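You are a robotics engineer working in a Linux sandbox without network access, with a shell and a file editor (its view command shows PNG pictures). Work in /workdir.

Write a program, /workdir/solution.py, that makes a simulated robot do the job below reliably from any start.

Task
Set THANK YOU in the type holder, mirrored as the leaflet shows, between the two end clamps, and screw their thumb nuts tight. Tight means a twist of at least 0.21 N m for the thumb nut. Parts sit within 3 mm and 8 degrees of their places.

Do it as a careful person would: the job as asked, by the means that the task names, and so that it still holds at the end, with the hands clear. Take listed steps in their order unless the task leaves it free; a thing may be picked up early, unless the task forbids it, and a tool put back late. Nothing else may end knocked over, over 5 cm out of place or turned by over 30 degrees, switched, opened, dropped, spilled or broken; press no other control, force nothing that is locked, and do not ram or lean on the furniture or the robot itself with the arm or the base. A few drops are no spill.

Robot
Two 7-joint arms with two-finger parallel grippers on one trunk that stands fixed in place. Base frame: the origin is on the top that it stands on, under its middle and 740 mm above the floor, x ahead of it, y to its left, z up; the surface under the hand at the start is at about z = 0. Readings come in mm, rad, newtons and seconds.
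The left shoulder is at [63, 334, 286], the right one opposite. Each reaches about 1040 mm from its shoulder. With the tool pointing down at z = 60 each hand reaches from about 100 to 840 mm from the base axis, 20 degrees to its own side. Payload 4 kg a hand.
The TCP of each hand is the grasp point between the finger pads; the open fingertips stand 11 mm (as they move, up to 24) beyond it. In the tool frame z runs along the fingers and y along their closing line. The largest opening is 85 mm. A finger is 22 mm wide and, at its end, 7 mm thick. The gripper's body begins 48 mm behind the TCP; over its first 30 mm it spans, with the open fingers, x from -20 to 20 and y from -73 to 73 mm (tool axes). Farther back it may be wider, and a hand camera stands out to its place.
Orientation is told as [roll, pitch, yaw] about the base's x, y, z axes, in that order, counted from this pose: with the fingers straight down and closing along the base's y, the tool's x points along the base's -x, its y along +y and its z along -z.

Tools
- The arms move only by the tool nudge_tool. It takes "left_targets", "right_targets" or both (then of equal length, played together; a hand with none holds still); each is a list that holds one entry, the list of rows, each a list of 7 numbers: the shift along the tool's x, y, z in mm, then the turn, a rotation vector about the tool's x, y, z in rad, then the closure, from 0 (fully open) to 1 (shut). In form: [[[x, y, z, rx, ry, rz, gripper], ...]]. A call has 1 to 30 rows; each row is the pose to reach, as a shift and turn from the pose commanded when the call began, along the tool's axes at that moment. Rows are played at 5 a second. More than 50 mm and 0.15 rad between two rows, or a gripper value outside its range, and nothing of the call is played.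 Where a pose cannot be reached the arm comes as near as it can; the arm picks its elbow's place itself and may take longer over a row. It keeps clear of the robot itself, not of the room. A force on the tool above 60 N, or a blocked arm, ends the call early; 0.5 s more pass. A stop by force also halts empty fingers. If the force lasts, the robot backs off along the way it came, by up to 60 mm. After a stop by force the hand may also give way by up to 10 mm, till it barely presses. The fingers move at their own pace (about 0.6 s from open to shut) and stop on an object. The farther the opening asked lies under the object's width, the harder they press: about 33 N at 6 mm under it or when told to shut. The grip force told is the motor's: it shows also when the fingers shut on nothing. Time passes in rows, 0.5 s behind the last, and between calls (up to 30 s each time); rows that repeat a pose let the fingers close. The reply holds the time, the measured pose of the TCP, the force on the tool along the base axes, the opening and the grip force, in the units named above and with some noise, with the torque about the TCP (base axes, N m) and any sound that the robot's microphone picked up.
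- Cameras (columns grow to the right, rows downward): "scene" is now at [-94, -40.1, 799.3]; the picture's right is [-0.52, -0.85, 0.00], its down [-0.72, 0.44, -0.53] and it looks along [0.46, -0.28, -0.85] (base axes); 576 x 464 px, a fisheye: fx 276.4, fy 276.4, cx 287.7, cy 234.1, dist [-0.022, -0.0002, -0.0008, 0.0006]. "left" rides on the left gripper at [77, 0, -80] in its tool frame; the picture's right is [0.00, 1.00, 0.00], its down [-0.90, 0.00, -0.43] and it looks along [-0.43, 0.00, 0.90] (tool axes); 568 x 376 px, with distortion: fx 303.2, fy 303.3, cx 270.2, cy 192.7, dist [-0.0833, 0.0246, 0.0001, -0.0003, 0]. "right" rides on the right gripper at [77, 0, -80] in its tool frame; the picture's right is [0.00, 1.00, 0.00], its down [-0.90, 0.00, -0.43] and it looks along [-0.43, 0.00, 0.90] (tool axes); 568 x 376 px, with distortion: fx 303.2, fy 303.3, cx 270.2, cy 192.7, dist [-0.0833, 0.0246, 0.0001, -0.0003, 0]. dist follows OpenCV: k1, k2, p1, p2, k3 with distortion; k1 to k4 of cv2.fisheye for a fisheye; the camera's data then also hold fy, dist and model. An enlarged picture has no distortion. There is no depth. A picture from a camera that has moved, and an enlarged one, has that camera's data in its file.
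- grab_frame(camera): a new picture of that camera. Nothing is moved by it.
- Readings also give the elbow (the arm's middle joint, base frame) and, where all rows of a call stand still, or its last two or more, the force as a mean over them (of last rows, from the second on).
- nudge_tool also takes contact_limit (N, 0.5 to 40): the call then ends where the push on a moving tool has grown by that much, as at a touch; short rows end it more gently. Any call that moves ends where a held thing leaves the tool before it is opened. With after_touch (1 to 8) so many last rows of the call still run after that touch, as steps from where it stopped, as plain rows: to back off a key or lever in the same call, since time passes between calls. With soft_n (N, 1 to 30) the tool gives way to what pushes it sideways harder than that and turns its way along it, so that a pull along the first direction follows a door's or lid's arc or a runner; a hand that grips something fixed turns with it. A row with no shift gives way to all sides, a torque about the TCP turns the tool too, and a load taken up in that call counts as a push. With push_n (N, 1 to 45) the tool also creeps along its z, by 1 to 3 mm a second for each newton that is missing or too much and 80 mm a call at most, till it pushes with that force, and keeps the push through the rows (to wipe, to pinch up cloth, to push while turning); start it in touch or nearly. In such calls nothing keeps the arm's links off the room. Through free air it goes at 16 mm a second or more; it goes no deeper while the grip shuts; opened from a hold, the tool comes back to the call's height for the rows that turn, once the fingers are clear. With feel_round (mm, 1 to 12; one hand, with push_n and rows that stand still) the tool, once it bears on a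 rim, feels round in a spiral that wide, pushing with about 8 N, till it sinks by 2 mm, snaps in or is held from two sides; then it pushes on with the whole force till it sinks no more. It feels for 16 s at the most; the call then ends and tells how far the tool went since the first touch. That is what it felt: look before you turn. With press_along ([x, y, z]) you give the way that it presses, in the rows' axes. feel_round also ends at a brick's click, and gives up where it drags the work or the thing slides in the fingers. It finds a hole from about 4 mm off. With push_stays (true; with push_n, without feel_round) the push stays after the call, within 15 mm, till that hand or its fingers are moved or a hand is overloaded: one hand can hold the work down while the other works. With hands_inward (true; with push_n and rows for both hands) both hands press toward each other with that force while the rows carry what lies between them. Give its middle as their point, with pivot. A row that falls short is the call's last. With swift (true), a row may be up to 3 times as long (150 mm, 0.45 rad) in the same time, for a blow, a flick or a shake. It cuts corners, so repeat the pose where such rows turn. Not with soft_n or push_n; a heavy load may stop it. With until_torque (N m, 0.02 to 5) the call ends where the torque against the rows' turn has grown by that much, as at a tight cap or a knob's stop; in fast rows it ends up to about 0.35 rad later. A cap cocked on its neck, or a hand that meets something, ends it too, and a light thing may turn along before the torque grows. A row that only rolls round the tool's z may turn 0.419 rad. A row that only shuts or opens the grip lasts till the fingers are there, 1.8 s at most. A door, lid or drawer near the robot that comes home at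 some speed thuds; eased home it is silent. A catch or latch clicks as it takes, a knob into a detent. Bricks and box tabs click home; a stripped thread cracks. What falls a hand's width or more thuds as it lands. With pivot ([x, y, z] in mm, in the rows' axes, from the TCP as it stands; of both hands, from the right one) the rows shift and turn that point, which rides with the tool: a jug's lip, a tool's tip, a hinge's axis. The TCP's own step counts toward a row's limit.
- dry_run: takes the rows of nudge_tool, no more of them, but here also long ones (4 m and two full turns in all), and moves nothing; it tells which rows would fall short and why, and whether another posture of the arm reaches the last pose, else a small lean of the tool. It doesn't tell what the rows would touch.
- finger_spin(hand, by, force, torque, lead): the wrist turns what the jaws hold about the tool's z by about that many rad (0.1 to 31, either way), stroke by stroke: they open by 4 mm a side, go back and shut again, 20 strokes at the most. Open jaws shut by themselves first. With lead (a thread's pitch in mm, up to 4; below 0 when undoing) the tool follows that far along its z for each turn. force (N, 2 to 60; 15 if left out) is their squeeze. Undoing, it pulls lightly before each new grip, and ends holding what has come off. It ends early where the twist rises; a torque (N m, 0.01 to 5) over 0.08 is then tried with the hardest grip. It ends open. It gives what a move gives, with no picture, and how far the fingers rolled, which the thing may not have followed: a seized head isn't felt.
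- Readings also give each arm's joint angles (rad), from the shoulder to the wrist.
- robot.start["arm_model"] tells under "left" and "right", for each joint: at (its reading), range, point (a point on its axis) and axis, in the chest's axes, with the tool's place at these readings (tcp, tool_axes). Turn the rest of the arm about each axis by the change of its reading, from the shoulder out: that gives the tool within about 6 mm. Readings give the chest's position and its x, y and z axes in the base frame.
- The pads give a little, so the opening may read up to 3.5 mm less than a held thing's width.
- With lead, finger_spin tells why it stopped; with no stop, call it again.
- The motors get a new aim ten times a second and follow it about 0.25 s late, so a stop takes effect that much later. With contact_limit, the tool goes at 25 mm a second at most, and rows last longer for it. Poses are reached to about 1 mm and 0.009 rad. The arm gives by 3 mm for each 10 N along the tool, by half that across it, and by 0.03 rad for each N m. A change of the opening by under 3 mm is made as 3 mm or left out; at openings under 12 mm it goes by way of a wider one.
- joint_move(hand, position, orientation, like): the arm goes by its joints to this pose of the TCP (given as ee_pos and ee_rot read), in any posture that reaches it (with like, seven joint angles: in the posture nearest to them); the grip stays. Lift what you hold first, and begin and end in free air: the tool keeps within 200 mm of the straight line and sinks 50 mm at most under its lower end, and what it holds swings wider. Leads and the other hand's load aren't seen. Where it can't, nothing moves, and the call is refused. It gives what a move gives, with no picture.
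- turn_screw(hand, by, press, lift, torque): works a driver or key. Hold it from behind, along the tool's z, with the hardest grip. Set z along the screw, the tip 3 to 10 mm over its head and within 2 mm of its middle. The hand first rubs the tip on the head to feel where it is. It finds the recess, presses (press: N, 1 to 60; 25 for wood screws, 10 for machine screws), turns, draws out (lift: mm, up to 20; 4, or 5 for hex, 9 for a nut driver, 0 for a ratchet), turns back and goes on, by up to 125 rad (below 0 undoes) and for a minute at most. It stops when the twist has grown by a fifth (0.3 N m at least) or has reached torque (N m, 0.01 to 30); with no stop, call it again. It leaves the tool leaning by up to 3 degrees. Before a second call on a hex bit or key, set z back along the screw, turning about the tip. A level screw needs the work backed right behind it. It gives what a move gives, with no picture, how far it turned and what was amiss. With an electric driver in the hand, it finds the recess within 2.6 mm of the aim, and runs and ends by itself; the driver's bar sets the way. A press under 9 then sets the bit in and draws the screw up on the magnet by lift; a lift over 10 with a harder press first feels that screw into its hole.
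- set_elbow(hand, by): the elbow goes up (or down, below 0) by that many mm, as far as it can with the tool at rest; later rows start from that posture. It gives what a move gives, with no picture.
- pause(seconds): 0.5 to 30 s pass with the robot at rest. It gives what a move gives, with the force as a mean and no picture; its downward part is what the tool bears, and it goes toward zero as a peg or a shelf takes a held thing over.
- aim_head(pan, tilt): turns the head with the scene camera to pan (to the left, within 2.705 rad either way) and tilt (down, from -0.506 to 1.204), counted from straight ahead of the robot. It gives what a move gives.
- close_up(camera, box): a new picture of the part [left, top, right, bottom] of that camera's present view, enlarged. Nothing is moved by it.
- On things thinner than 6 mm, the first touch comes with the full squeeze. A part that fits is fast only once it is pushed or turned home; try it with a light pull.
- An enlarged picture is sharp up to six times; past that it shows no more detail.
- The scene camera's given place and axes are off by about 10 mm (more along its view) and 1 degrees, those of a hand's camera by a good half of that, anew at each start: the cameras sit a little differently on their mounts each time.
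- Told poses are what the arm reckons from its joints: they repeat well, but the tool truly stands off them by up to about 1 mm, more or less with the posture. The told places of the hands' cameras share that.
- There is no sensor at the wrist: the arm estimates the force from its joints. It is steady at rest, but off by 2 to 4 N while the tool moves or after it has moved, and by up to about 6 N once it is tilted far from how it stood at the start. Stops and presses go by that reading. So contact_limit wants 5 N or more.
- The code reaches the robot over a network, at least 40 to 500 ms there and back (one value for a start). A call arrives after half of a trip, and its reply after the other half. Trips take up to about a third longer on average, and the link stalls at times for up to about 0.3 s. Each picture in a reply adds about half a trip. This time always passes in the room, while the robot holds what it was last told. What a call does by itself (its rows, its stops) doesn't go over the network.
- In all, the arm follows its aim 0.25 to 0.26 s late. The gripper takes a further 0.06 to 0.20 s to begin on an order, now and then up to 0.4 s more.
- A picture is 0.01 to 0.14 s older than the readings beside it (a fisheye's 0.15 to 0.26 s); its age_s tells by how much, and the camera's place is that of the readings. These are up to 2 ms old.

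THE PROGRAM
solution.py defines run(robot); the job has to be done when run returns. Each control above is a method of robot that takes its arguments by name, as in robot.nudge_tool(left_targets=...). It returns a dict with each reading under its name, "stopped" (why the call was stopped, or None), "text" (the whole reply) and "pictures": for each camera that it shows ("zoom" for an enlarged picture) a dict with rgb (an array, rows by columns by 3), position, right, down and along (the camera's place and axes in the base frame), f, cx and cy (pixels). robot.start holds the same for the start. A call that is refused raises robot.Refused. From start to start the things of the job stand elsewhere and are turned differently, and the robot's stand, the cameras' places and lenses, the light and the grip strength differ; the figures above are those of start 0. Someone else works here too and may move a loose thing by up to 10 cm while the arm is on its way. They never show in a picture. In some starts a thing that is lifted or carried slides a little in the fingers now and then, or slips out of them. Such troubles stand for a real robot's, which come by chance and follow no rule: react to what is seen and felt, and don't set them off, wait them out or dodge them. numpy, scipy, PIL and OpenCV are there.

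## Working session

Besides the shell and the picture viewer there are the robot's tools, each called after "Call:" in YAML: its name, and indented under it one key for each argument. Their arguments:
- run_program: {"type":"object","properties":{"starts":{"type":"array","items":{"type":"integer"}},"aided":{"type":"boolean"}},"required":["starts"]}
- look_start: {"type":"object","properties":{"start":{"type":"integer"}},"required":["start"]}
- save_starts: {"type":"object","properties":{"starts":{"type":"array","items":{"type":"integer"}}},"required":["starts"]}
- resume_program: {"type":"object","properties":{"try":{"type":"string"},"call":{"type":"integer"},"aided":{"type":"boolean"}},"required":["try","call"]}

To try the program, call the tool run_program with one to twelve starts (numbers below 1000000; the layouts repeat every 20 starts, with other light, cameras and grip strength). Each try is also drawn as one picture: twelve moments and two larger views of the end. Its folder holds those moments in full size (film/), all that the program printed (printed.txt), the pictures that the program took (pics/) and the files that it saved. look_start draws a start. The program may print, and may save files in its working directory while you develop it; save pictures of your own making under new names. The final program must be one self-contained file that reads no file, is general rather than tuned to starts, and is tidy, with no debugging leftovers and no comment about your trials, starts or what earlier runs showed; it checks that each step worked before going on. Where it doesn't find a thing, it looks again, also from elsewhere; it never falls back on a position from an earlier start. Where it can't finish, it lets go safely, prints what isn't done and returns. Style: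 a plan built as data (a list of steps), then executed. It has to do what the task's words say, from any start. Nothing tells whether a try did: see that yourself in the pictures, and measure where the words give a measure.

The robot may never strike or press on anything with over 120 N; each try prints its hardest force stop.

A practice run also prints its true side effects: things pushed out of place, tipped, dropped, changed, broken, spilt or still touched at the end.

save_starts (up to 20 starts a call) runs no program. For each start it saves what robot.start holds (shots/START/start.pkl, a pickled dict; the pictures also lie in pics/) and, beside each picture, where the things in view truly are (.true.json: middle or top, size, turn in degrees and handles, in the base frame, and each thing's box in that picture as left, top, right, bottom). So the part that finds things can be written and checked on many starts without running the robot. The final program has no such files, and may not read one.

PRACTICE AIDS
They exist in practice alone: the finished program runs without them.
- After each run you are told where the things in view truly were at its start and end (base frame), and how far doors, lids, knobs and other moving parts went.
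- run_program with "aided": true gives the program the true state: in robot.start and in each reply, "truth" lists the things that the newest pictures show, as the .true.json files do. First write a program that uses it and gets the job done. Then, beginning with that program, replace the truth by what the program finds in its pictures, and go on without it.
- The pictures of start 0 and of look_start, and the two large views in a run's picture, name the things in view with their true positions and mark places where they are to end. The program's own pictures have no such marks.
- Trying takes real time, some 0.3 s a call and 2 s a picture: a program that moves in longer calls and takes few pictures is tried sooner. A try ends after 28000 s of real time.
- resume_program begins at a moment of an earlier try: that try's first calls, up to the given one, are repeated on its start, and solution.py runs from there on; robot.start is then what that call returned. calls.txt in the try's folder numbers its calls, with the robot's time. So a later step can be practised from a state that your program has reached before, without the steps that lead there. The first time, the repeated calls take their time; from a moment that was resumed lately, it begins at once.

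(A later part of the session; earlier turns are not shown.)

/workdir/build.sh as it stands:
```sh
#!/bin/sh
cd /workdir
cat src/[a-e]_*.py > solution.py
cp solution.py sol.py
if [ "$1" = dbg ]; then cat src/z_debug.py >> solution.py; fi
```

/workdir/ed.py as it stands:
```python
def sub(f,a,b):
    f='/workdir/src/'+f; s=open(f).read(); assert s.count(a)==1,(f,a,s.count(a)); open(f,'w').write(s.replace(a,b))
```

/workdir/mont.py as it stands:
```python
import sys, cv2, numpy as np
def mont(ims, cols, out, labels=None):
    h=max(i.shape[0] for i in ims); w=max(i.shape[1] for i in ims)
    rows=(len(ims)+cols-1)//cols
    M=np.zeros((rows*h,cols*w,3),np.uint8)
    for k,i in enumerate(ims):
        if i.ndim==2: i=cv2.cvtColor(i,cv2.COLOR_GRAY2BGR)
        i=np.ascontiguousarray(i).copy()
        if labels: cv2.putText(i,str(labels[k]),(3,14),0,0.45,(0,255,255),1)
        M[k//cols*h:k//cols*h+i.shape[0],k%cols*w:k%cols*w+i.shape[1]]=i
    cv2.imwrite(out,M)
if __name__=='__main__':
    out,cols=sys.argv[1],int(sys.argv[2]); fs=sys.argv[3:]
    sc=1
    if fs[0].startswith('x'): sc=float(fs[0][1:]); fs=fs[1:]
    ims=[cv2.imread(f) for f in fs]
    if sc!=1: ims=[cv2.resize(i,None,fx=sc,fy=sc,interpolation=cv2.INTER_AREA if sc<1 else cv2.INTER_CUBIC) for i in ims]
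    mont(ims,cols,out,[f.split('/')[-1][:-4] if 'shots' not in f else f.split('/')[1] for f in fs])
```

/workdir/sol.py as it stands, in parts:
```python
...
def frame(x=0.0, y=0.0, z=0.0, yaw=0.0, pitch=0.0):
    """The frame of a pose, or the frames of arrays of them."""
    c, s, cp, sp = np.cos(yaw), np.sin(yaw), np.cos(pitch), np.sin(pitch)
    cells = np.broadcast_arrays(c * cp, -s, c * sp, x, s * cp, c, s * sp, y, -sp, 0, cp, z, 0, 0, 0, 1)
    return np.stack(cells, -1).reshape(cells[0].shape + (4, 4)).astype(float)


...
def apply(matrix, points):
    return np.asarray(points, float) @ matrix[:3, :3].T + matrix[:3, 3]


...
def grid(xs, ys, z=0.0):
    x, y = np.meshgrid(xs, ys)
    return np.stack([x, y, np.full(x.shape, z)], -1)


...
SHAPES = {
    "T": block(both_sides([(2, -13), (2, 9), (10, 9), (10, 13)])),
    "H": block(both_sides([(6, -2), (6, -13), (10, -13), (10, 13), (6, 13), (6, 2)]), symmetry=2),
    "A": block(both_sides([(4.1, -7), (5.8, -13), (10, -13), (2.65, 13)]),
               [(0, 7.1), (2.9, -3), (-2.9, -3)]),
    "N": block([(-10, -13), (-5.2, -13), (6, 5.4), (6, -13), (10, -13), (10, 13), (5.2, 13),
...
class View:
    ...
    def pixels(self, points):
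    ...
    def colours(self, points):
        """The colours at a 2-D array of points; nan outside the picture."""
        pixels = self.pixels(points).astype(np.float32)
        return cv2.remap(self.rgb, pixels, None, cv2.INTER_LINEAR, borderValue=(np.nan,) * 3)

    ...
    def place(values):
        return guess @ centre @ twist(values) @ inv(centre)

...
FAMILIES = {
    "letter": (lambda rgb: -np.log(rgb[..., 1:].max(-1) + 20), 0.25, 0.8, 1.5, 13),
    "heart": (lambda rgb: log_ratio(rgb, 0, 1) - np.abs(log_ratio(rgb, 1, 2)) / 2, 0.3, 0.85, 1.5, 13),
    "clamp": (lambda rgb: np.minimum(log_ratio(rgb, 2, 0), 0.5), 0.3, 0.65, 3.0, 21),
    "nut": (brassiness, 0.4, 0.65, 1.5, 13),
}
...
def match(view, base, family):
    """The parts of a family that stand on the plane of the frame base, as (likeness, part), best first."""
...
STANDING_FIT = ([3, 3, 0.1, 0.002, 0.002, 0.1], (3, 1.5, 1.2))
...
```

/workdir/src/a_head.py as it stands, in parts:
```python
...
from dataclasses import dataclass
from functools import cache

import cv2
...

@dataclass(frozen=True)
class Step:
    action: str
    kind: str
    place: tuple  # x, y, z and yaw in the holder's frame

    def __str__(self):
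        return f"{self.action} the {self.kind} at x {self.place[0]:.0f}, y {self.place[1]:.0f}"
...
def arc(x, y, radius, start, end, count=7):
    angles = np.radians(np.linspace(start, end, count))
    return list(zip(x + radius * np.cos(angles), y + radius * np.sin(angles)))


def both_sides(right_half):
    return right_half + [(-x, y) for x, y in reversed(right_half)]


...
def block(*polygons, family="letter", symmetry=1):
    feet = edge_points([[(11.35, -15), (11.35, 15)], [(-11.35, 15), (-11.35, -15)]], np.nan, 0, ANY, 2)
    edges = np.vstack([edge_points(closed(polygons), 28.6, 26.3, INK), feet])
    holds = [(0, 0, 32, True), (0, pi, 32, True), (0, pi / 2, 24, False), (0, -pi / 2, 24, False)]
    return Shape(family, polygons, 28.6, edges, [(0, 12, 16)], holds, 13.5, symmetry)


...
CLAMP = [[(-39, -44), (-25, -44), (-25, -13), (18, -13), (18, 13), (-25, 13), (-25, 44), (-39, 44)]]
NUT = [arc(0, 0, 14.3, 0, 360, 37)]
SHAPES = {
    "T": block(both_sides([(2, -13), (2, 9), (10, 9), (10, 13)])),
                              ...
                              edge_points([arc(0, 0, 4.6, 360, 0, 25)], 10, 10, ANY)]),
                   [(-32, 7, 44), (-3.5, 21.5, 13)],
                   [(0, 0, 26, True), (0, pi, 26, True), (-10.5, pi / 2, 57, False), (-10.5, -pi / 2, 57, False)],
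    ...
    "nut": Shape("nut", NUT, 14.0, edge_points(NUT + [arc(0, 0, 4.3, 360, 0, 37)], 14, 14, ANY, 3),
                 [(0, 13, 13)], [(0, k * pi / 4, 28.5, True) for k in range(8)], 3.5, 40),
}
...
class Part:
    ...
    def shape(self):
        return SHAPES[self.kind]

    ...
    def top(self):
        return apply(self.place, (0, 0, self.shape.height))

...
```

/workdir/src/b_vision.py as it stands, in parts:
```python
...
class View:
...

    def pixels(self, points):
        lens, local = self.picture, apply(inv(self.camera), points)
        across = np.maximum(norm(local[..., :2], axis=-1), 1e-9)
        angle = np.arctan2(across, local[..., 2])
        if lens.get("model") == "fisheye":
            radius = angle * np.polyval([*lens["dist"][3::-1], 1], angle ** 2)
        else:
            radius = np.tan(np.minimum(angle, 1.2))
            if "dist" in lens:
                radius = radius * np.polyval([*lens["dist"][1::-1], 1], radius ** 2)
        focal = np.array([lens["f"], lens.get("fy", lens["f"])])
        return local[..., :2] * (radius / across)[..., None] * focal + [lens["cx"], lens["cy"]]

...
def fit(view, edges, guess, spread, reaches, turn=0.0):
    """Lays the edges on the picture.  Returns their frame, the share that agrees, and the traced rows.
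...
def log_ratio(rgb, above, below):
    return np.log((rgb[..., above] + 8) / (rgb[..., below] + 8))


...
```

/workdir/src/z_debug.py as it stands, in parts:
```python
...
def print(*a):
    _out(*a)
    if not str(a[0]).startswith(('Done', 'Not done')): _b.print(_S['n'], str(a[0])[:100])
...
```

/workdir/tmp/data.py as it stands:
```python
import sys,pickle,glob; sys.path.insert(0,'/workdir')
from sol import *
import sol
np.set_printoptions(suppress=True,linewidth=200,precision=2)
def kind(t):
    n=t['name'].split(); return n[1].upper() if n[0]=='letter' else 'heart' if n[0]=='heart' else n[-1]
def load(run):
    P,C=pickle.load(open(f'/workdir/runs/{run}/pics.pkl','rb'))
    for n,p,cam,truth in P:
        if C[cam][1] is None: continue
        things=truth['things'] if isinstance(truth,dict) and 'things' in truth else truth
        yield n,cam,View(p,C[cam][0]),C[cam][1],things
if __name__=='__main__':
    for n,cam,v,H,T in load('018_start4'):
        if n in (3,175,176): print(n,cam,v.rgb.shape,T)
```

```bash
cd /workdir && export OMP_NUM_THREADS=1
cat > tmp/t_tab.py <<'EOF'
import sys; sys.path.insert(0,'/workdir/tmp')
from data import *
for s in (4,6,7,9,10,11,12,13,14,16,17,18):
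    R={}
    for n,cam,v,H,T in load(f'018_start{s}'):
        L=np.log(v.rgb+8); m=np.median(L.reshape(-1,3),axis=0)
        pts=grid(np.arange(-690,691,10.),np.arange(-390,391,10.)); ok=((abs(pts[...,0])>150)|(abs(pts[...,1])>70))&((pts[...,1]<90)|(abs(pts[...,0])>450))
        c=np.log(v.colours(apply(H,pts))+8)[ok]; c=c[np.isfinite(c[:,0])]
        t=np.median(c,axis=0) if len(c)>20 else np.full(3,np.nan)
        R.setdefault(cam,[]).append([5*m[1]-4*m[2],5*t[1]-4*t[2],m[0]-m[2],t[0]-t[2],t[1]])
    for cam,r in R.items():
        r=np.array(r); print(s,cam,len(r),' | '.join(str(np.nanpercentile(r[:,k],[0,10,50,90,100])) for k in (0,1,3,4)))
EOF
python3 tmp/t_tab.py; python3 -c "
import sys; sys.path.insert(0,'/workdir/tmp')
from data import *
for n,cam,v,H,T in load('018_start4'):
    if n==175: print(T[:3])
"
```

```text
4 scene 42 [5.66 5.76 5.8  5.88 5.91] | [5.78 5.79 5.82 5.88 5.89] | [0.35 0.35 0.42 0.44 0.46] | [4.82 4.86 4.89 4.97 4.99]
4 left 14 [5.36 5.41 5.49 5.55 5.64] | [5.38 5.56 5.61 5.71 5.75] | [0.4  0.42 0.44 0.46 0.46] | [4.58 4.61 4.72 4.75 4.77]
4 right 33 [5.31 5.4  5.55 5.79 6.  ] | [5.51 5.57 5.66 5.75 5.87] | [0.41 0.42 0.45 0.5  0.53] | [4.54 4.62 4.68 4.78 4.79]
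6 scene 6 [5.34 5.39 5.5  5.55 5.55] | [5.5  5.51 5.56 5.62 5.65] | [0.38 0.4  0.44 0.48 0.49] | [4.56 4.57 4.61 4.68 4.68]
6 left 34 [5.34 5.39 5.55 5.64 5.7 ] | [5.29 5.49 5.58 5.68 5.7 ] | [0.33 0.42 0.45 0.5  0.52] | [4.41 4.49 4.63 4.69 4.74]
6 right 41 [5.18 5.51 5.65 5.74 5.78] | [5.28 5.61 5.7  5.78 5.83] | [0.45 0.51 0.54 0.56 0.58] | [4.14 4.47 4.58 4.65 4.7 ]
7 scene 6 [5.72 5.72 5.77 5.85 5.86] | [5.78 5.78 5.83 5.86 5.88] | [0.47 0.48 0.52 0.55 0.55] | [4.72 4.73 4.78 4.82 4.83]
7 right 11 [5.16 5.37 5.68 5.77 5.8 ] | [5.69 5.71 5.79 5.85 5.85] | [0.46 0.48 0.49 0.52 0.52] | [4.69 4.71 4.77 4.83 4.89]
7 left 65 [5.45 5.55 5.72 5.86 5.91] | [5.62 5.74 5.82 5.89 5.99] | [0.46 0.47 0.5  0.55 0.57] | [4.67 4.75 4.84 4.94 4.98]
9 scene 6 [5.3  5.33 5.42 5.47 5.5 ] | [5.39 5.39 5.46 5.57 5.59] | [0.38 0.38 0.42 0.47 0.48] | [4.51 4.51 4.58 4.64 4.64]
9 left 38 [5.22 5.39 5.5  5.67 5.74] | [5.42 5.46 5.59 5.72 5.75] | [0.43 0.45 0.48 0.53 0.54] | [4.36 4.44 4.59 4.71 4.75]
9 right 33 [4.86 5.16 5.39 5.65 5.69] | [4.89 5.4  5.52 5.66 5.74] | [0.35 0.46 0.5  0.53 0.55] | [4.34 4.4  4.52 4.66 4.71]
10 scene 6 [5.35 5.35 5.4  5.46 5.49] | [5.41 5.43 5.47 5.5  5.51] | [0.3  0.3  0.33 0.37 0.38] | [4.66 4.7  4.81 4.86 4.87]
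10 left 22 [5.03 5.07 5.22 5.34 5.41] | [5.14 5.16 5.26 5.41 5.44] | [0.28 0.3  0.31 0.32 0.36] | [4.62 4.64 4.69 4.83 4.85]
10 right 47 [4.79 5.1  5.27 5.5  5.6 ] | [5.22 5.31 5.47 5.58 5.72] | [0.35 0.36 0.38 0.41 0.74] | [4.13 4.58 4.76 4.87 4.95]
11 scene 13 [5.29 5.42 5.5  5.72 5.72] | [5.6  5.6  5.62 5.67 5.71] | [0.38 0.39 0.45 0.49 0.51] | [4.55 4.57 4.65 4.8  4.82]
11 left 44 [4.87 5.29 5.55 5.73 5.84] | [5.45 5.55 5.66 5.78 5.83] | [0.45 0.47 0.51 0.54 0.57] | [4.52 4.56 4.62 4.75 4.81]
11 right 31 [5.13 5.34 5.64 5.81 5.85] | [5.59 5.63 5.7  5.78 5.83] | [0.39 0.4  0.43 0.47 0.49] | [4.62 4.69 4.77 4.83 4.86]
12 scene 13 [5.87 5.91 5.97 6.05 6.15] | [5.96 5.97 6.01 6.05 6.07] | [0.46 0.48 0.51 0.56 0.57] | [4.87 4.91 4.96 5.02 5.05]
12 right 29 [5.45 5.65 5.79 5.93 6.  ] | [5.65 5.74 5.82 6.01 6.47] | [0.54 0.55 0.59 0.67 0.84] | [4.47 4.55 4.63 4.77 4.83]
12 left 46 [5.3  5.59 5.8  5.95 6.  ] | [5.66 5.82 5.91 5.99 6.04] | [0.42 0.43 0.45 0.5  0.55] | [4.7  4.83 4.94 5.02 5.09]
13 scene 37 [5.41 5.71 5.76 5.85 5.91] | [5.71 5.72 5.78 5.8  5.81] | [0.38 0.39 0.41 0.46 0.47] | [4.73 4.74 4.8  4.87 4.88]
13 left 29 [5.64 5.67 5.81 5.93 6.  ] | [5.67 5.76 5.87 5.97 6.01] | [0.3  0.42 0.45 0.5  0.53] | [4.61 4.63 4.78 4.85 4.93]
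13 right 60 [5.28 5.45 5.64 5.74 5.81] | [5.39 5.57 5.68 5.75 5.87] | [0.39 0.42 0.45 0.48 0.55] | [4.44 4.54 4.67 4.76 4.85]
14 scene 6 [5.6  5.63 5.74 5.76 5.76] | [5.73 5.74 5.77 5.8  5.82] | [0.45 0.46 0.48 0.52 0.53] | [4.54 4.54 4.63 4.68 4.68]
14 left 18 [5.45 5.61 5.69 5.73 5.75] | [5.6  5.65 5.73 5.78 5.81] | [0.47 0.47 0.51 0.56 0.57] | [4.43 4.45 4.56 4.62 4.67]
14 right 13 [5.39 5.45 5.6  5.68 5.84] | [5.56 5.59 5.71 5.77 5.77] | [0.42 0.44 0.45 0.47 0.56] | [4.44 4.56 4.67 4.74 4.79]
16 scene 6 [5.85 5.91 6.07 6.11 6.15] | [6.01 6.05 6.1  6.13 6.15] | [0.53 0.54 0.59 0.62 0.63] | [4.6  4.63 4.72 4.82 4.87]
16 left 15 [5.73 5.84 5.93 6.02 6.09] | [4.83 5.05 5.88 5.99 6.02] | [0.44 0.48 0.58 0.62 0.64] | [3.79 3.91 4.58 4.7  4.74]
16 right 38 [5.67 5.8  5.97 6.09 6.14] | [5.67 5.88 5.98 6.08 6.14] | [0.48 0.53 0.59 0.64 0.65] | [4.51 4.58 4.69 4.83 4.89]
17 scene 6 [5.25 5.29 5.36 5.45 5.46] | [5.38 5.38 5.45 5.52 5.52] | [0.38 0.38 0.41 0.46 0.47] | [4.6  4.62 4.69 4.74 4.75]
17 left 23 [5.02 5.12 5.22 5.3  5.33] | [5.2  5.21 5.27 5.36 5.47] | [0.3  0.35 0.38 0.39 0.44] | [4.48 4.58 4.63 4.71 4.78]
17 right 48 [4.52 5.03 5.19 5.4  5.55] | [5.1  5.22 5.31 5.39 5.49] | [0.36 0.39 0.41 0.44 0.49] | [4.37 4.43 4.54 4.59 4.7 ]
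18 scene 6 [5.23 5.33 5.49 5.59 5.59] | [5.54 5.57 5.61 5.63 5.64] | [0.39 0.41 0.44 0.47 0.49] | [4.63 4.67 4.74 4.79 4.81]
18 left 15 [5.3  5.37 5.46 5.55 5.59] | [5.38 5.45 5.54 5.65 5.69] | [0.39 0.39 0.41 0.43 0.44] | [4.5  4.58 4.65 4.76 4.78]
18 right 16 [4.94 5.07 5.23 5.45 5.64] | [5.08 5.33 5.44 5.58 5.67] | [0.28 0.32 0.35 0.37 0.38] | [4.48 4.62 4.75 4.86 4.91]
[{'name': 'letter t block', 'centre': [511.0, -488.0, 16.0], 'size': [24.0, 32.0, 28.0], 'yaw': -110.0, 'tilt': 90, 'foot_top_z': [0.0, 32.0]}, {'name': 'letter h block', 'centre': [443.0, -227.0, 26.0], 'size': [24.0, 32.0, 28.0], 'yaw': 135.0, 'tilt': 0, 'foot_top_z': [12.0, 41.0]}, {'name': 'letter a block', 'centre': [426.0, -210.0, 26.0], 'size': [24.0, 32.0, 28.0], 'yaw': -45.0, 'tilt': 0, 'foot_top_z': [12.0, 41.0]}]
```

```bash
cd /workdir && export OMP_NUM_THREADS=1 && cp -r src tmp/src_018 && python3 - <<'EOF'
from ed import sub
sub('a_head.py','from functools import cache\n','from functools import cache, cached_property\n')
sub('a_head.py','''@dataclass
class Shape:
    family: str
    polygons: list  # the figure that is seen from above
    height: float
    edges: np.ndarray
''','''def prism(outline, bottom, top, bare_bottom=(), bare_top=()):
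    """Rows of a point on a prism and its outward normal, as long as the area that it stands for.

    The bare polygons are left out of its ends.
    """
    rows = []
    for z, sense, bare in ((bottom, -1, bare_bottom), (top, 1, bare_top)):
        polygons = [np.float32(polygon) for polygon in (outline, *bare)]
        rows += [(x, y, z, 0, 0, 4 * sense) for x, y in itertools.product(np.arange(-43.01, 44, 2), repeat=2)
                 if sum(cv2.pointPolygonTest(polygon, (x, y), False) > 0 for polygon in polygons) % 2]
    for a, b in itertools.pairwise(np.array(outline + outline[:1], float)):
        along, up = int(norm(b - a) / 2) + 1, int((top - bottom) / 2)
        dx, dy = (b - a) / along * (top - bottom) / up
        rows += [(*(a + (b - a) * (i + 0.5) / along), bottom + (top - bottom) * (k + 0.5) / up, dy, -dx, 0)
                 for i in range(along) for k in range(up)]
    return np.array(rows)


@dataclass
class Shape:
    family: str
    polygons: list  # the figure that is seen from above
    height: float
    edges: np.ndarray
    material: str
    skin: np.ndarray  # the surface on which the material shows
''')
sub('a_head.py','''    return Shape(family, polygons, 28.6, edges, [(0, 12, 16)], holds, 13.5, symmetry)''',
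'''    skin = prism(both_sides([(12, -16), (12, 16)]), 0, 26.3, bare_top=polygons)
    return Shape(family, polygons, 28.6, edges, "wood", skin, [(0, 12, 16)], holds, 13.5, symmetry)''')
sub('a_head.py','''NUT = [arc(0, 0, 14.3, 0, 360, 37)]
''','''NUT, BOSS = [arc(0, 0, 14.3, 0, 360, 37)], [arc(0, 0, 8, 0, 360, 25)]
''')
sub('a_head.py','''                   [(-32, 7, 44), (-3.5, 21.5, 13)],''','''                   "blue", prism(*CLAMP, 0, 10), [(-32, 7, 44), (-3.5, 21.5, 13)],''')
sub('a_head.py','''                 [(0, 13, 13)], [(0, k''','''                 "brass", np.vstack([prism(*NUT, 4, 14, bare_bottom=BOSS), prism(*BOSS, 0, 4, bare_top=BOSS)]),
                 [(0, 13, 13)], [(0, k''')
EOF
./build.sh; cat > tmp/t_ag.py <<'EOF'
import sys; sys.path.insert(0,'/workdir/tmp')
from data import *
import time
def tints(v):
    L=np.log(v.rgb+8); return L-np.median(L[L[...,0]-L[...,2]>0.2],axis=0)
out=[]
for s in map(int,sys.argv[1:]):
    for n,cam,v,H,T in load(f'018_start{s}'):
        t=tints(v)
        for fam in FAMILIES:
            for lk,p in match(v,H,fam):
                sk=p.shape.skin; P=apply(p.place,sk[:,:3]); w=np.maximum(0,((v.eye-P)*(sk[:,3:]@p.place[:3,:3].T)).sum(1))
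                px=v.pixels(P[None]).astype(np.float32); c=cv2.remap(t,px,None,cv2.INTER_LINEAR)[0]; rgb=cv2.remap(v.rgb,px,None,cv2.INTER_LINEAR)[0]
                near=min(T,key=lambda t:norm(np.array(t['centre'][:2])-p.top[:2]),default=None)
                d=norm(np.array(near['centre'][:2])-apply(p.place,(-14*(p.kind=='clamp'),0,0))[:2]) if near else 999
                onh=abs(apply(inv(H),p.top)[:2]).tolist(); onh=onh[0]<128 and onh[1]<60
                k=w>0
                out.append(dict(s=s,n=n,cam=cam,kind=p.kind,lk=lk,d=d,near=near and kind(near),nz=near and near['centre'][2],onh=onh,c=c[k].astype(np.float16),rgb=rgb[k].astype(np.uint8),w=w[k].astype(np.float32),top=sk[k,5]>0,pos=p.top))
pickle.dump(out,open(f'/workdir/tmp/ag_{sys.argv[1]}.pkl','wb'))
EOF
(python3 tmp/t_ag.py 4 6 7 9 10 14 & python3 tmp/t_ag.py 11 12 13 16 17 18; wait) 2>&1 | tail; ls -la tmp/ag_*
```

```text
Still running in the background as job /tmp/bash_jobs.1000/b3904da99b41 (pid 5090).
```

```bash
cd /workdir && export OMP_NUM_THREADS=1 && cat /tmp/bash_jobs.1000/b3904da99b41/stdout; cat > tmp/t_ag2.py <<'EOF'
import sys; sys.path.insert(0,'/workdir/tmp')
from data import *
D=pickle.load(open('/workdir/tmp/ag_4.pkl','rb'))+pickle.load(open('/workdir/tmp/ag_11.pkl','rb'))
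def ev(d):
    t=d['c'].astype(float); rgb=d['rgb'].astype(float); m=SHAPES[d['kind']].material
    if m=='wood': x=np.minimum((5*t[:,1]-4*t[:,2]-0.22)/0.1,(0.6-(t[:,1]-t[:,2]))/0.1)
    elif m=='blue': x=(t[:,2]-t[:,0]-0.8)/0.2
    else: x=(t[:,1]-t[:,2]+np.clip((rgb[:,0]-215)/30,0,1.3)-0.55)/0.15
    return np.average(np.clip(x,-1,1),weights=d['w'])
for d in D:
    d['a']=ev(d); d['true']=d['near']==d['kind'] and d['d']<(25 if d['cam']=='scene' else 10) and d['nz']<20
D=[d for d in D if not d['onh']]
for m in ('wood','blue','brass'):
  for sc in (0,1):
    S=[d for d in D if SHAPES[d['kind']].material==m and (d['cam']=='scene')==sc]
    for tr in (1,0):
        a=[d['a'] for d in S if d['true']==tr]
        print(m,'scene' if sc else 'hand','true' if tr else 'false',len(a),np.percentile(a,[0,1,5,25,50,75,95,100]) if a else '')
print('low true')
for d in sorted([d for d in D if d['true']],key=lambda d:d['a'])[:15]: print(d['s'],d['n'],d['cam'],d['kind'],round(d['lk'],2),round(d['a'],2),round(d['d']),d['pos'])
print('high false')
for d in sorted([d for d in D if not d['true']],key=lambda d:-d['a'])[:45]: print(d['s'],d['n'],d['cam'],d['kind'],round(d['lk'],2),round(d['a'],2),d['near'],round(d['d']),d['nz'],d['pos'])
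EOF
python3 tmp/t_ag2.py
```

```text
-rw-r--r-- 1 agent agent 13148598 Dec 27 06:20 tmp/ag_11.pkl
-rw-r--r-- 1 agent agent 13377317 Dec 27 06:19 tmp/ag_4.pkl
wood hand true 1029 [-0.38 -0.11  0.26  0.47  0.61  0.72  0.86  0.96]
wood hand false 46 [-1.   -1.   -1.   -1.   -0.92 -0.46  0.2   0.45]
wood scene true 414 [-0.69 -0.4   0.27  0.62  0.69  0.78  0.89  0.95]
wood scene false 26 [-1.   -1.   -1.   -1.   -0.7  -0.38 -0.35 -0.35]
blue hand true 54 [0.25 0.3  0.38 0.51 0.62 0.74 0.81 0.9 ]
blue hand false 7 [-0.88 -0.85 -0.72 -0.11  0.2   0.32  0.4   0.41]
blue scene true 49 [0.16 0.2  0.28 0.59 0.67 0.78 0.86 0.89]
blue scene false 1 [0.21 0.21 0.21 0.21 0.21 0.21 0.21 0.21]
brass hand true 84 [0.16 0.19 0.23 0.56 0.7  0.76 0.8  0.85]
brass hand false 53 [-0.3  -0.23 -0.1   0.05  0.23  0.59  0.77  0.8 ]
brass scene true 115 [-0.19 -0.16 -0.02  0.58  0.77  0.81  0.83  0.87]
brass scene false 27 [-0.58 -0.57 -0.52 -0.35 -0.27  0.05  0.88  0.93]
low true
13 176 scene Y 0.83 -0.69 4 [ 236.3  -404.68   28.02]
4 176 scene heart 0.9 -0.57 2 [ 151.45 -137.13   28.53]
4 201 scene heart 0.91 -0.44 2 [ 151.45 -137.13   28.53]
4 224 scene heart 0.91 -0.42 2 [ 151.45 -137.13   28.53]
16 2 scene O 0.91 -0.41 1 [-64.66 -64.84  28.27]
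16 104 right A 0.87 -0.38 3 [ 304.11 -377.08   27.79]
4 191 scene heart 0.91 -0.35 2 [ 151.45 -137.13   28.53]
4 214 scene heart 0.91 -0.35 2 [ 151.45 -137.13   28.53]
16 70 right O 0.81 -0.28 5 [-59.35 -64.49  28.28]
14 87 right H 0.86 -0.27 4 [ 370.52 -314.49   28.58]
16 66 right O 0.83 -0.25 4 [-60.42 -65.55  28.28]
16 28 left O 0.87 -0.24 2 [-61.81 -67.04  28.32]
11 250 right heart 0.87 -0.22 5 [ 210.69 -141.69   28.47]
13 333 scene nut 0.8 -0.19 11 [ 782.6  -386.89   15.59]
13 176 scene nut 0.8 -0.17 6 [ 731.65 -467.48   15.43]
high false
18 5 scene nut 0.68 0.93 Y 142 14.0 [ 165.81 -487.95   13.55]
18 7 scene nut 0.68 0.91 Y 143 14.0 [ 164.75 -487.59   13.55]
11 70 right nut 0.68 0.8 Y 123 14.0 [ 465.97 -402.42   14.17]
17 4 scene nut 0.69 0.8 T 122 14.0 [ 145.15 -476.04   13.18]
16 222 left nut 0.68 0.8 U 71 14.0 [398.14 -30.07  14.29]
12 14 right nut 0.67 0.79 leaflet 73 133.0 [568.41 -41.92  14.23]
16 210 left nut 0.65 0.75 U 71 14.0 [399.2  -31.13  14.29]
18 39 right nut 0.67 0.74 leaflet 60 133.0 [533.96  -7.    14.2 ]
9 14 left nut 0.66 0.74 leaflet 88 133.0 [552.44   0.24  14.23]
13 413 right nut 0.68 0.67 nut 31 71.0 [ 383.8  -381.77   14.  ]
13 419 right nut 0.67 0.67 nut 30 71.0 [ 595.91 -424.28   14.87]
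13 422 right nut 0.66 0.66 nut 30 71.0 [ 511.02 -509.1    14.58]
13 416 right nut 0.67 0.65 nut 30 71.0 [ 511.02 -509.1    14.58]
13 425 right nut 0.69 0.64 nut 31 72.0 [ 595.91 -426.41   14.87]
13 410 right nut 0.68 0.6 nut 31 71.0 [ 426.2  -424.21   14.19]
18 14 left nut 0.7 0.6 leaflet 48 133.0 [517.97 -14.04  13.98]
9 36 right nut 0.74 0.59 leaflet 71 133.0 [527.29 -12.54  13.95]
18 57 right nut 0.66 0.53 nut 174 7.0 [427.05 103.88  14.37]
13 271 left Y 0.86 0.45 Y 25 65.0 [ 126.2  -206.49   28.  ]
18 14 left clamp 0.77 0.41 clamp 12 5.0 [ 497.98 -403.31    9.91]
17 38 right clamp 0.72 0.37 clamp 10 5.0 [ 488.18 -401.5     9.55]
12 297 right nut 0.69 0.37 leaflet 94 133.0 [412.84 -26.46  14.31]
12 215 scene nut 0.66 0.34 clamp 125 17.0 [551.53 389.16  13.77]
16 10 left nut 0.78 0.34 leaflet 83 133.0 [416.99 169.36  14.51]
14 11 left nut 0.79 0.33 leaflet 81 133.0 [609.05  39.13  13.83]
13 11 left nut 0.76 0.32 leaflet 82 133.0 [645.78  21.59  14.39]
12 32 right nut 0.77 0.31 nut 11 7.0 [738.59 336.48  13.65]
6 66 right T 0.8 0.29 U 4 14.0 [ 684.76 -343.68   28.97]
7 10 right nut 0.67 0.29 leaflet 175 133.0 [727.29  63.54  13.22]
4 95 right T 0.84 0.27 K 52 67.0 [ 399.42 -609.8    28.12]
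6 13 left nut 0.77 0.27 leaflet 78 133.0 [563.79  90.87  14.37]
14 55 right clamp 0.65 0.26 clamp 14 5.0 [193.74 -55.81   9.97]
4 10 left nut 0.76 0.25 leaflet 82 133.0 [617.1   39.36  14.3 ]
16 10 left nut 0.79 0.24 nut 10 7.0 [ 574.48 -261.08   14.28]
9 53 right nut 0.74 0.24 nut 10 7.0 [285.07  86.7   13.17]
10 39 right nut 0.74 0.23 nut 10 7.0 [ 587.91 -470.69   13.89]
18 32 left nut 0.69 0.23 nut 10 7.0 [257.7  106.06  14.07]
18 11 left nut 0.78 0.22 nut 13 7.0 [ 688.52 -330.75   13.87]
7 33 right nut 0.71 0.22 nut 11 7.0 [653.16 371.7   13.28]
7 3 scene clamp 0.75 0.21 clamp 27 5.0 [580.43 581.56   9.43]
10 11 left clamp 0.74 0.2 clamp 12 5.0 [ 714.64 -518.79    9.69]
10 75 right nut 0.7 0.19 nut 10 7.0 [ 602.4  -484.49   13.88]
17 10 left nut 0.8 0.19 nut 11 7.0 [ 672.47 -296.6    14.12]
6 17 left nut 0.72 0.16 nut 12 7.0 [ 552.04 -350.4    14.46]
16 4 scene nut 0.69 0.14 K 91 14.0 [ 151.97 -498.48   12.54]
```

```bash
cd /workdir && export OMP_NUM_THREADS=1 && cat > tmp/t_ag3.py <<'EOF'
import sys; sys.path.insert(0,'/workdir/tmp')
from data import *
from mont import mont
L=[(13,176,(236.3,-404.68,28)),(4,176,(151.45,-137.13,28)),(16,2,(-64.66,-64.84,28)),(16,104,(304,-377,28)),(16,70,(-59,-64,28)),(14,87,(370,-314,28)),(11,250,(210,-141,28)),(6,66,(684,-343,28)),(18,5,(165,-488,14)),(11,70,(466,-402,14)),(16,222,(398,-30,14)),(4,175,(511,-488,16))]
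ims=[]
for s,n,p in L:
    for m,cam,v,H,T in load(f'018_start{s}'):
        if m==n:
            x,y=v.pixels(np.array(p,float)); r=50*v.picture['f']/norm(v.eye-p)
            M=np.array([[140/r,0,140-x*140/r],[0,140/r,140-y*140/r]]); ims.append(cv2.warpAffine(v.rgb,M,(280,280)).astype(np.uint8)[...,::-1].copy())
mont(ims,4,'/workdir/tmp/m.png',[f'{s} {n}' for s,n,p in L])
EOF
python3 tmp/t_ag3.py
```

```text
(no output)
```

View /workdir/tmp/m.png

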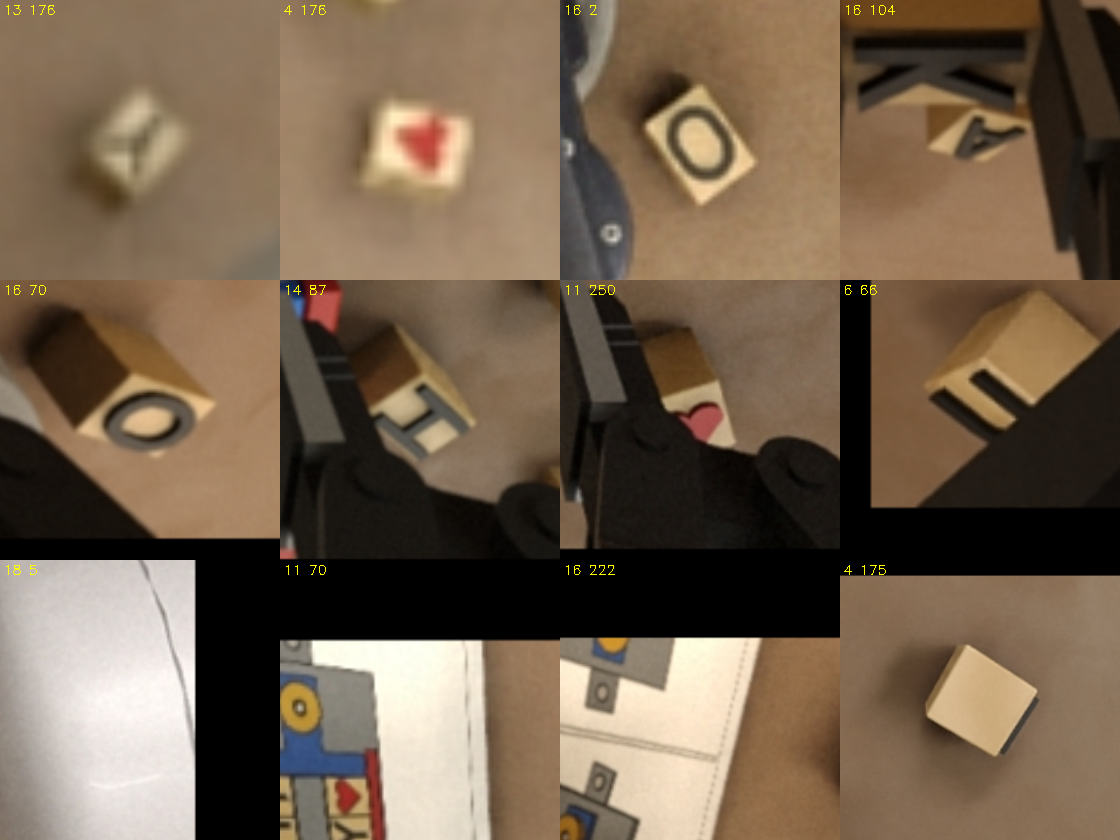

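```bash
cd /workdir && export OMP_NUM_THREADS=1 && python3 - <<'EOF'
from ed import sub
sub('b_vision.py','''    def pixels(self, points):''','''    @cached_property
    def tints(self):
        """The log of each pixel's colour against that of the brown table round about."""
        coarse = self.rgb[::8, ::8].copy()
        brownness = log_ratio(coarse, 0, 2)
        brown = brownness >= min(0.2, brownness.max())
        coarse[~brown] = np.median(coarse[brown], axis=0)
        table = cv2.resize(cv2.medianBlur(coarse.astype(np.uint8), 25), self.rgb.shape[1::-1])
        return np.log((self.rgb + 8) / (table + np.float32(8)))

    def pixels(self, points):''')
EOF
./build.sh; cat > tmp/t_px.py <<'EOF'
import sys; sys.path.insert(0,'/workdir/tmp')
from data import *
D=pickle.load(open('/workdir/tmp/ag_4.pkl','rb'))+pickle.load(open('/workdir/tmp/ag_11.pkl','rb'))
R={k:[] for k in ('top','side','ink','ring','brass','blue')}
for s in (4,6,7,9,10,11,12,13,14,16,17,18):
    for n,cam,v,H,T in load(f'018_start{s}'):
        if cam=='scene': continue
        for d in D:
            if d['s']==s and d['n']==n and not d['onh'] and d['near']==d['kind'] and d['d']<4 and d['nz']<20 and norm(v.eye-d['pos'])<380:
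                t=[t for t in T if kind(t)==d['kind']]; t=min(t,key=lambda t:norm(np.array(t['centre'][:2])-d['pos'][:2]))
                sh=SHAPES[d['kind']]
                best=max((fit(v,sh.edges,frame(*d['pos'][:2],H[2,3],np.radians(t['yaw'])+k),*STANDING_FIT) for k in ([0] if sh.material!='blue' else [0,pi,pi/2,-pi/2])),key=lambda f:f[1])
                if best[1]<0.8: continue
                F=best[0]; sk=sh.skin; P=apply(F,sk[:,:3]); w=((v.eye-P)*(sk[:,3:]@F[:3,:3].T)).sum(1)/norm(v.eye-P,axis=1)/norm(sk[:,3:],axis=1)
                px=v.pixels(P[None])[0]; 
                m=np.zeros(v.rgb.shape[:2],np.uint8); cv2.fillConvexPoly(m,cv2.convexHull(np.int32(np.round(px))),1)
                inner=cv2.erode(m,np.ones((5,5))); ring=cv2.dilate(m,np.ones((21,21)))-cv2.dilate(m,np.ones((7,7)))
                q=np.int32(np.round(px)); ok=(q[:,0]>=0)&(q[:,0]<568)&(q[:,1]>=0)&(q[:,1]<376); q=q*ok[:,None]; ok&=inner[q[:,1],q[:,0]]>0
                c=v.tints[q[:,1],q[:,0]]; rs=np.random.default_rng(n)
                def add(k,a): 
                    if len(a): R[k].append(np.c_[a[rs.integers(len(a),size=25)],np.full(25,s)])
                if sh.material=='wood':
                    add('top',c[ok&(sk[:,5]>0)]); add('side',c[ok&(sk[:,5]==0)&(w>0.2)&(sk[:,2]<24)]); add('ring',v.tints[ring>0])
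                    g=np.zeros_like(m); cv2.fillPoly(g,[np.int32(np.round(v.pixels(apply(F,np.c_[np.array(p),np.full(len(p),28.6)])))) for p in sh.polygons],1)
                    add('ink',v.tints[cv2.erode(g,np.ones((3,3)))>0])
                else: add(sh.material,c[ok&(w>0.2)])
R={k:np.vstack(v) for k,v in R.items()}; pickle.dump(R,open('/workdir/tmp/px.pkl','wb'))
im=np.full((500,1500,3),255,np.uint8)
for k,col in (('ring',(120,120,120)),('ink',(0,0,0)),('top',(0,200,255)),('side',(0,0,255)),('brass',(0,180,0)),('blue',(255,0,0))):
    print(k,len(R[k]))
    for r,g,b,s in R[k][::max(1,len(R[k])//5000)]:
        for o,(x,y) in enumerate([(g/1.5,g-b),(g/1.5,r-g),(r-g,g-b)]):
            if abs(x)<1: cv2.circle(im,(int(o*500+250+x*250),int(330-y*250)),0,col,-1)
for o in range(3):
    cv2.line(im,(o*500+250,0),(o*500+250,500),(200,200,200)); cv2.line(im,(o*500,0),(o*500,500),(0,0,0))
for y in (0,.5,1): cv2.line(im,(0,int(330-y*250)),(1500,int(330-y*250)),(200,200,200))
cv2.imwrite('/workdir/tmp/m.png',im)
EOF
time python3 tmp/t_px.py
```

```text
ring 19325
ink 19325
top 19325
side 18475
brass 1175
blue 400
real	0m43.202s
user	0m42.438s
sys	0m0.599s
```

View /workdir/tmp/m.png

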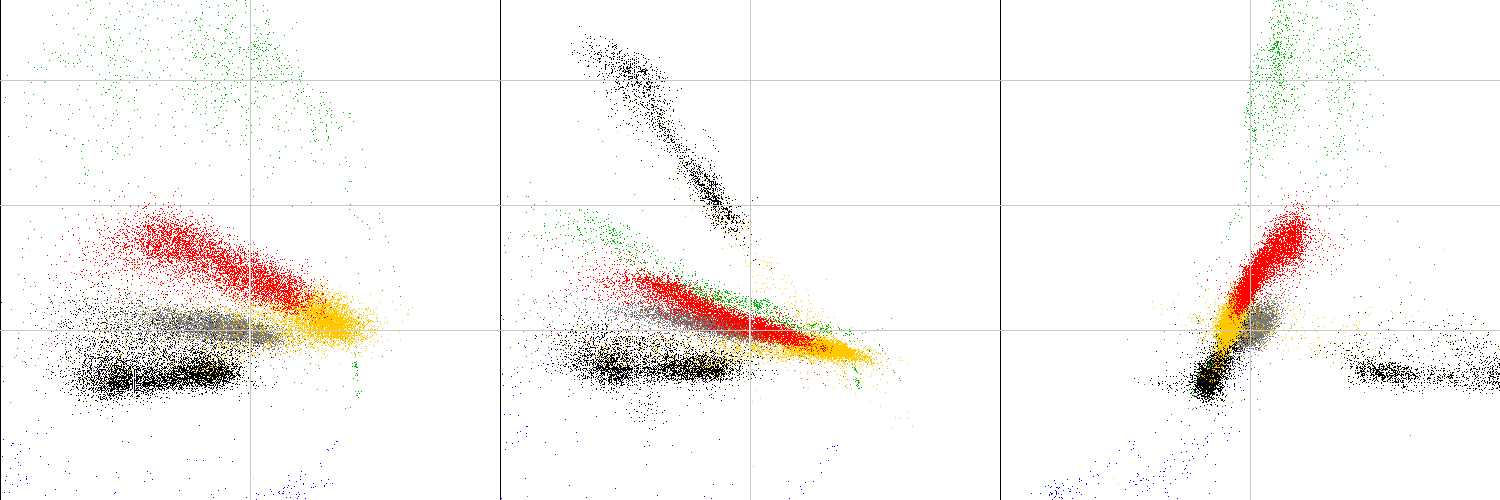

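```bash
cd /workdir && export OMP_NUM_THREADS=1 && python3 - <<'EOF'
import pickle, numpy as np
R=pickle.load(open('tmp/px.pkl','rb'))
for a,lo in ((0.3,-0.15),(0.35,-0.15),(0.4,-0.1),(0.5,0),(0.5,-0.1),(0.35,0)):
  for th in (0.07,0.09,0.11,0.13):
    f=lambda t:(t[:,1]-t[:,2]+a*np.maximum(t[:,1],lo)>th)&(t[:,1]-t[:,2]<0.58)
    print(a,lo,th,{k:round(f(v).mean(),3) for k,v in R.items()})
t=R['blue']; print(np.percentile(t[:,2]-t[:,0],[0,1,5,25,50,95])); 
for k in ('ink','ring'): t=R[k]; print(k,np.percentile(t[:,2]-t[:,0],[50,95,99,100]))
t=R['brass']; print(np.percentile(t[:,1]-t[:,2],[0,1,5,10,25,50,95]))
EOF
```

```text
0.3 -0.15 0.07 {'top': np.float64(0.833), 'side': np.float64(0.996), 'ink': np.float64(0.013), 'ring': np.float64(0.014), 'brass': np.float64(0.069), 'blue': np.float64(0.0)}
0.3 -0.15 0.09 {'top': np.float64(0.8), 'side': np.float64(0.991), 'ink': np.float64(0.01), 'ring': np.float64(0.007), 'brass': np.float64(0.065), 'blue': np.float64(0.0)}
0.3 -0.15 0.11 {'top': np.float64(0.753), 'side': np.float64(0.982), 'ink': np.float64(0.007), 'ring': np.float64(0.004), 'brass': np.float64(0.06), 'blue': np.float64(0.0)}
0.3 -0.15 0.13 {'top': np.float64(0.677), 'side': np.float64(0.962), 'ink': np.float64(0.005), 'ring': np.float64(0.003), 'brass': np.float64(0.059), 'blue': np.float64(0.0)}
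0.35 -0.15 0.07 {'top': np.float64(0.844), 'side': np.float64(0.995), 'ink': np.float64(0.012), 'ring': np.float64(0.014), 'brass': np.float64(0.082), 'blue': np.float64(0.0)}
0.35 -0.15 0.09 {'top': np.float64(0.818), 'side': np.float64(0.989), 'ink': np.float64(0.009), 'ring': np.float64(0.007), 'brass': np.float64(0.068), 'blue': np.float64(0.0)}
0.35 -0.15 0.11 {'top': np.float64(0.787), 'side': np.float64(0.979), 'ink': np.float64(0.006), 'ring': np.float64(0.004), 'brass': np.float64(0.063), 'blue': np.float64(0.0)}
0.35 -0.15 0.13 {'top': np.float64(0.743), 'side': np.float64(0.959), 'ink': np.float64(0.005), 'ring': np.float64(0.003), 'brass': np.float64(0.06), 'blue': np.float64(0.0)}
0.4 -0.1 0.07 {'top': np.float64(0.855), 'side': np.float64(0.996), 'ink': np.float64(0.014), 'ring': np.float64(0.02), 'brass': np.float64(0.089), 'blue': np.float64(0.0)}
0.4 -0.1 0.09 {'top': np.float64(0.833), 'side': np.float64(0.992), 'ink': np.float64(0.01), 'ring': np.float64(0.011), 'brass': np.float64(0.083), 'blue': np.float64(0.0)}
0.4 -0.1 0.11 {'top': np.float64(0.808), 'side': np.float64(0.983), 'ink': np.float64(0.008), 'ring': np.float64(0.006), 'brass': np.float64(0.071), 'blue': np.float64(0.0)}
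0.4 -0.1 0.13 {'top': np.float64(0.777), 'side': np.float64(0.966), 'ink': np.float64(0.005), 'ring': np.float64(0.004), 'brass': np.float64(0.063), 'blue': np.float64(0.0)}
0.5 0 0.07 {'top': np.float64(0.876), 'side': np.float64(0.998), 'ink': np.float64(0.026), 'ring': np.float64(0.066), 'brass': np.float64(0.096), 'blue': np.float64(0.0)}
0.5 0 0.09 {'top': np.float64(0.857), 'side': np.float64(0.996), 'ink': np.float64(0.019), 'ring': np.float64(0.033), 'brass': np.float64(0.093), 'blue': np.float64(0.0)}
0.5 0 0.11 {'top': np.float64(0.836), 'side': np.float64(0.994), 'ink': np.float64(0.014), 'ring': np.float64(0.016), 'brass': np.float64(0.089), 'blue': np.float64(0.0)}
0.5 0 0.13 {'top': np.float64(0.815), 'side': np.float64(0.986), 'ink': np.float64(0.01), 'ring': np.float64(0.009), 'brass': np.float64(0.085), 'blue': np.float64(0.0)}
0.5 -0.1 0.07 {'top': np.float64(0.863), 'side': np.float64(0.995), 'ink': np.float64(0.012), 'ring': np.float64(0.024), 'brass': np.float64(0.094), 'blue': np.float64(0.0)}
0.5 -0.1 0.09 {'top': np.float64(0.847), 'side': np.float64(0.989), 'ink': np.float64(0.009), 'ring': np.float64(0.014), 'brass': np.float64(0.086), 'blue': np.float64(0.0)}
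0.5 -0.1 0.11 {'top': np.float64(0.828), 'side': np.float64(0.978), 'ink': np.float64(0.006), 'ring': np.float64(0.008), 'brass': np.float64(0.084), 'blue': np.float64(0.0)}
0.5 -0.1 0.13 {'top': np.float64(0.808), 'side': np.float64(0.959), 'ink': np.float64(0.005), 'ring': np.float64(0.005), 'brass': np.float64(0.081), 'blue': np.float64(0.0)}
0.35 0 0.07 {'top': np.float64(0.856), 'side': np.float64(0.998), 'ink': np.float64(0.026), 'ring': np.float64(0.057), 'brass': np.float64(0.085), 'blue': np.float64(0.0)}
0.35 0 0.09 {'top': np.float64(0.827), 'side': np.float64(0.996), 'ink': np.float64(0.019), 'ring': np.float64(0.027), 'brass': np.float64(0.075), 'blue': np.float64(0.0)}
0.35 0 0.11 {'top': np.float64(0.795), 'side': np.float64(0.993), 'ink': np.float64(0.014), 'ring': np.float64(0.013), 'brass': np.float64(0.068), 'blue': np.float64(0.0)}
0.35 0 0.13 {'top': np.float64(0.75), 'side': np.float64(0.984), 'ink': np.float64(0.01), 'ring': np.float64(0.007), 'brass': np.float64(0.065), 'blue': np.float64(0.0)}
[0.07596159 0.16272775 0.38915375 1.02254085 1.4670966  1.72126958]
ink [0.24380857 0.42329421 0.47651228 0.78974855]
ring [-0.01119415  0.08783427  0.28163461  2.05190232]
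[-0.42348361 -0.20690034  0.0264672   0.49744803  0.83239198  1.01160096
  1.39366841]
```

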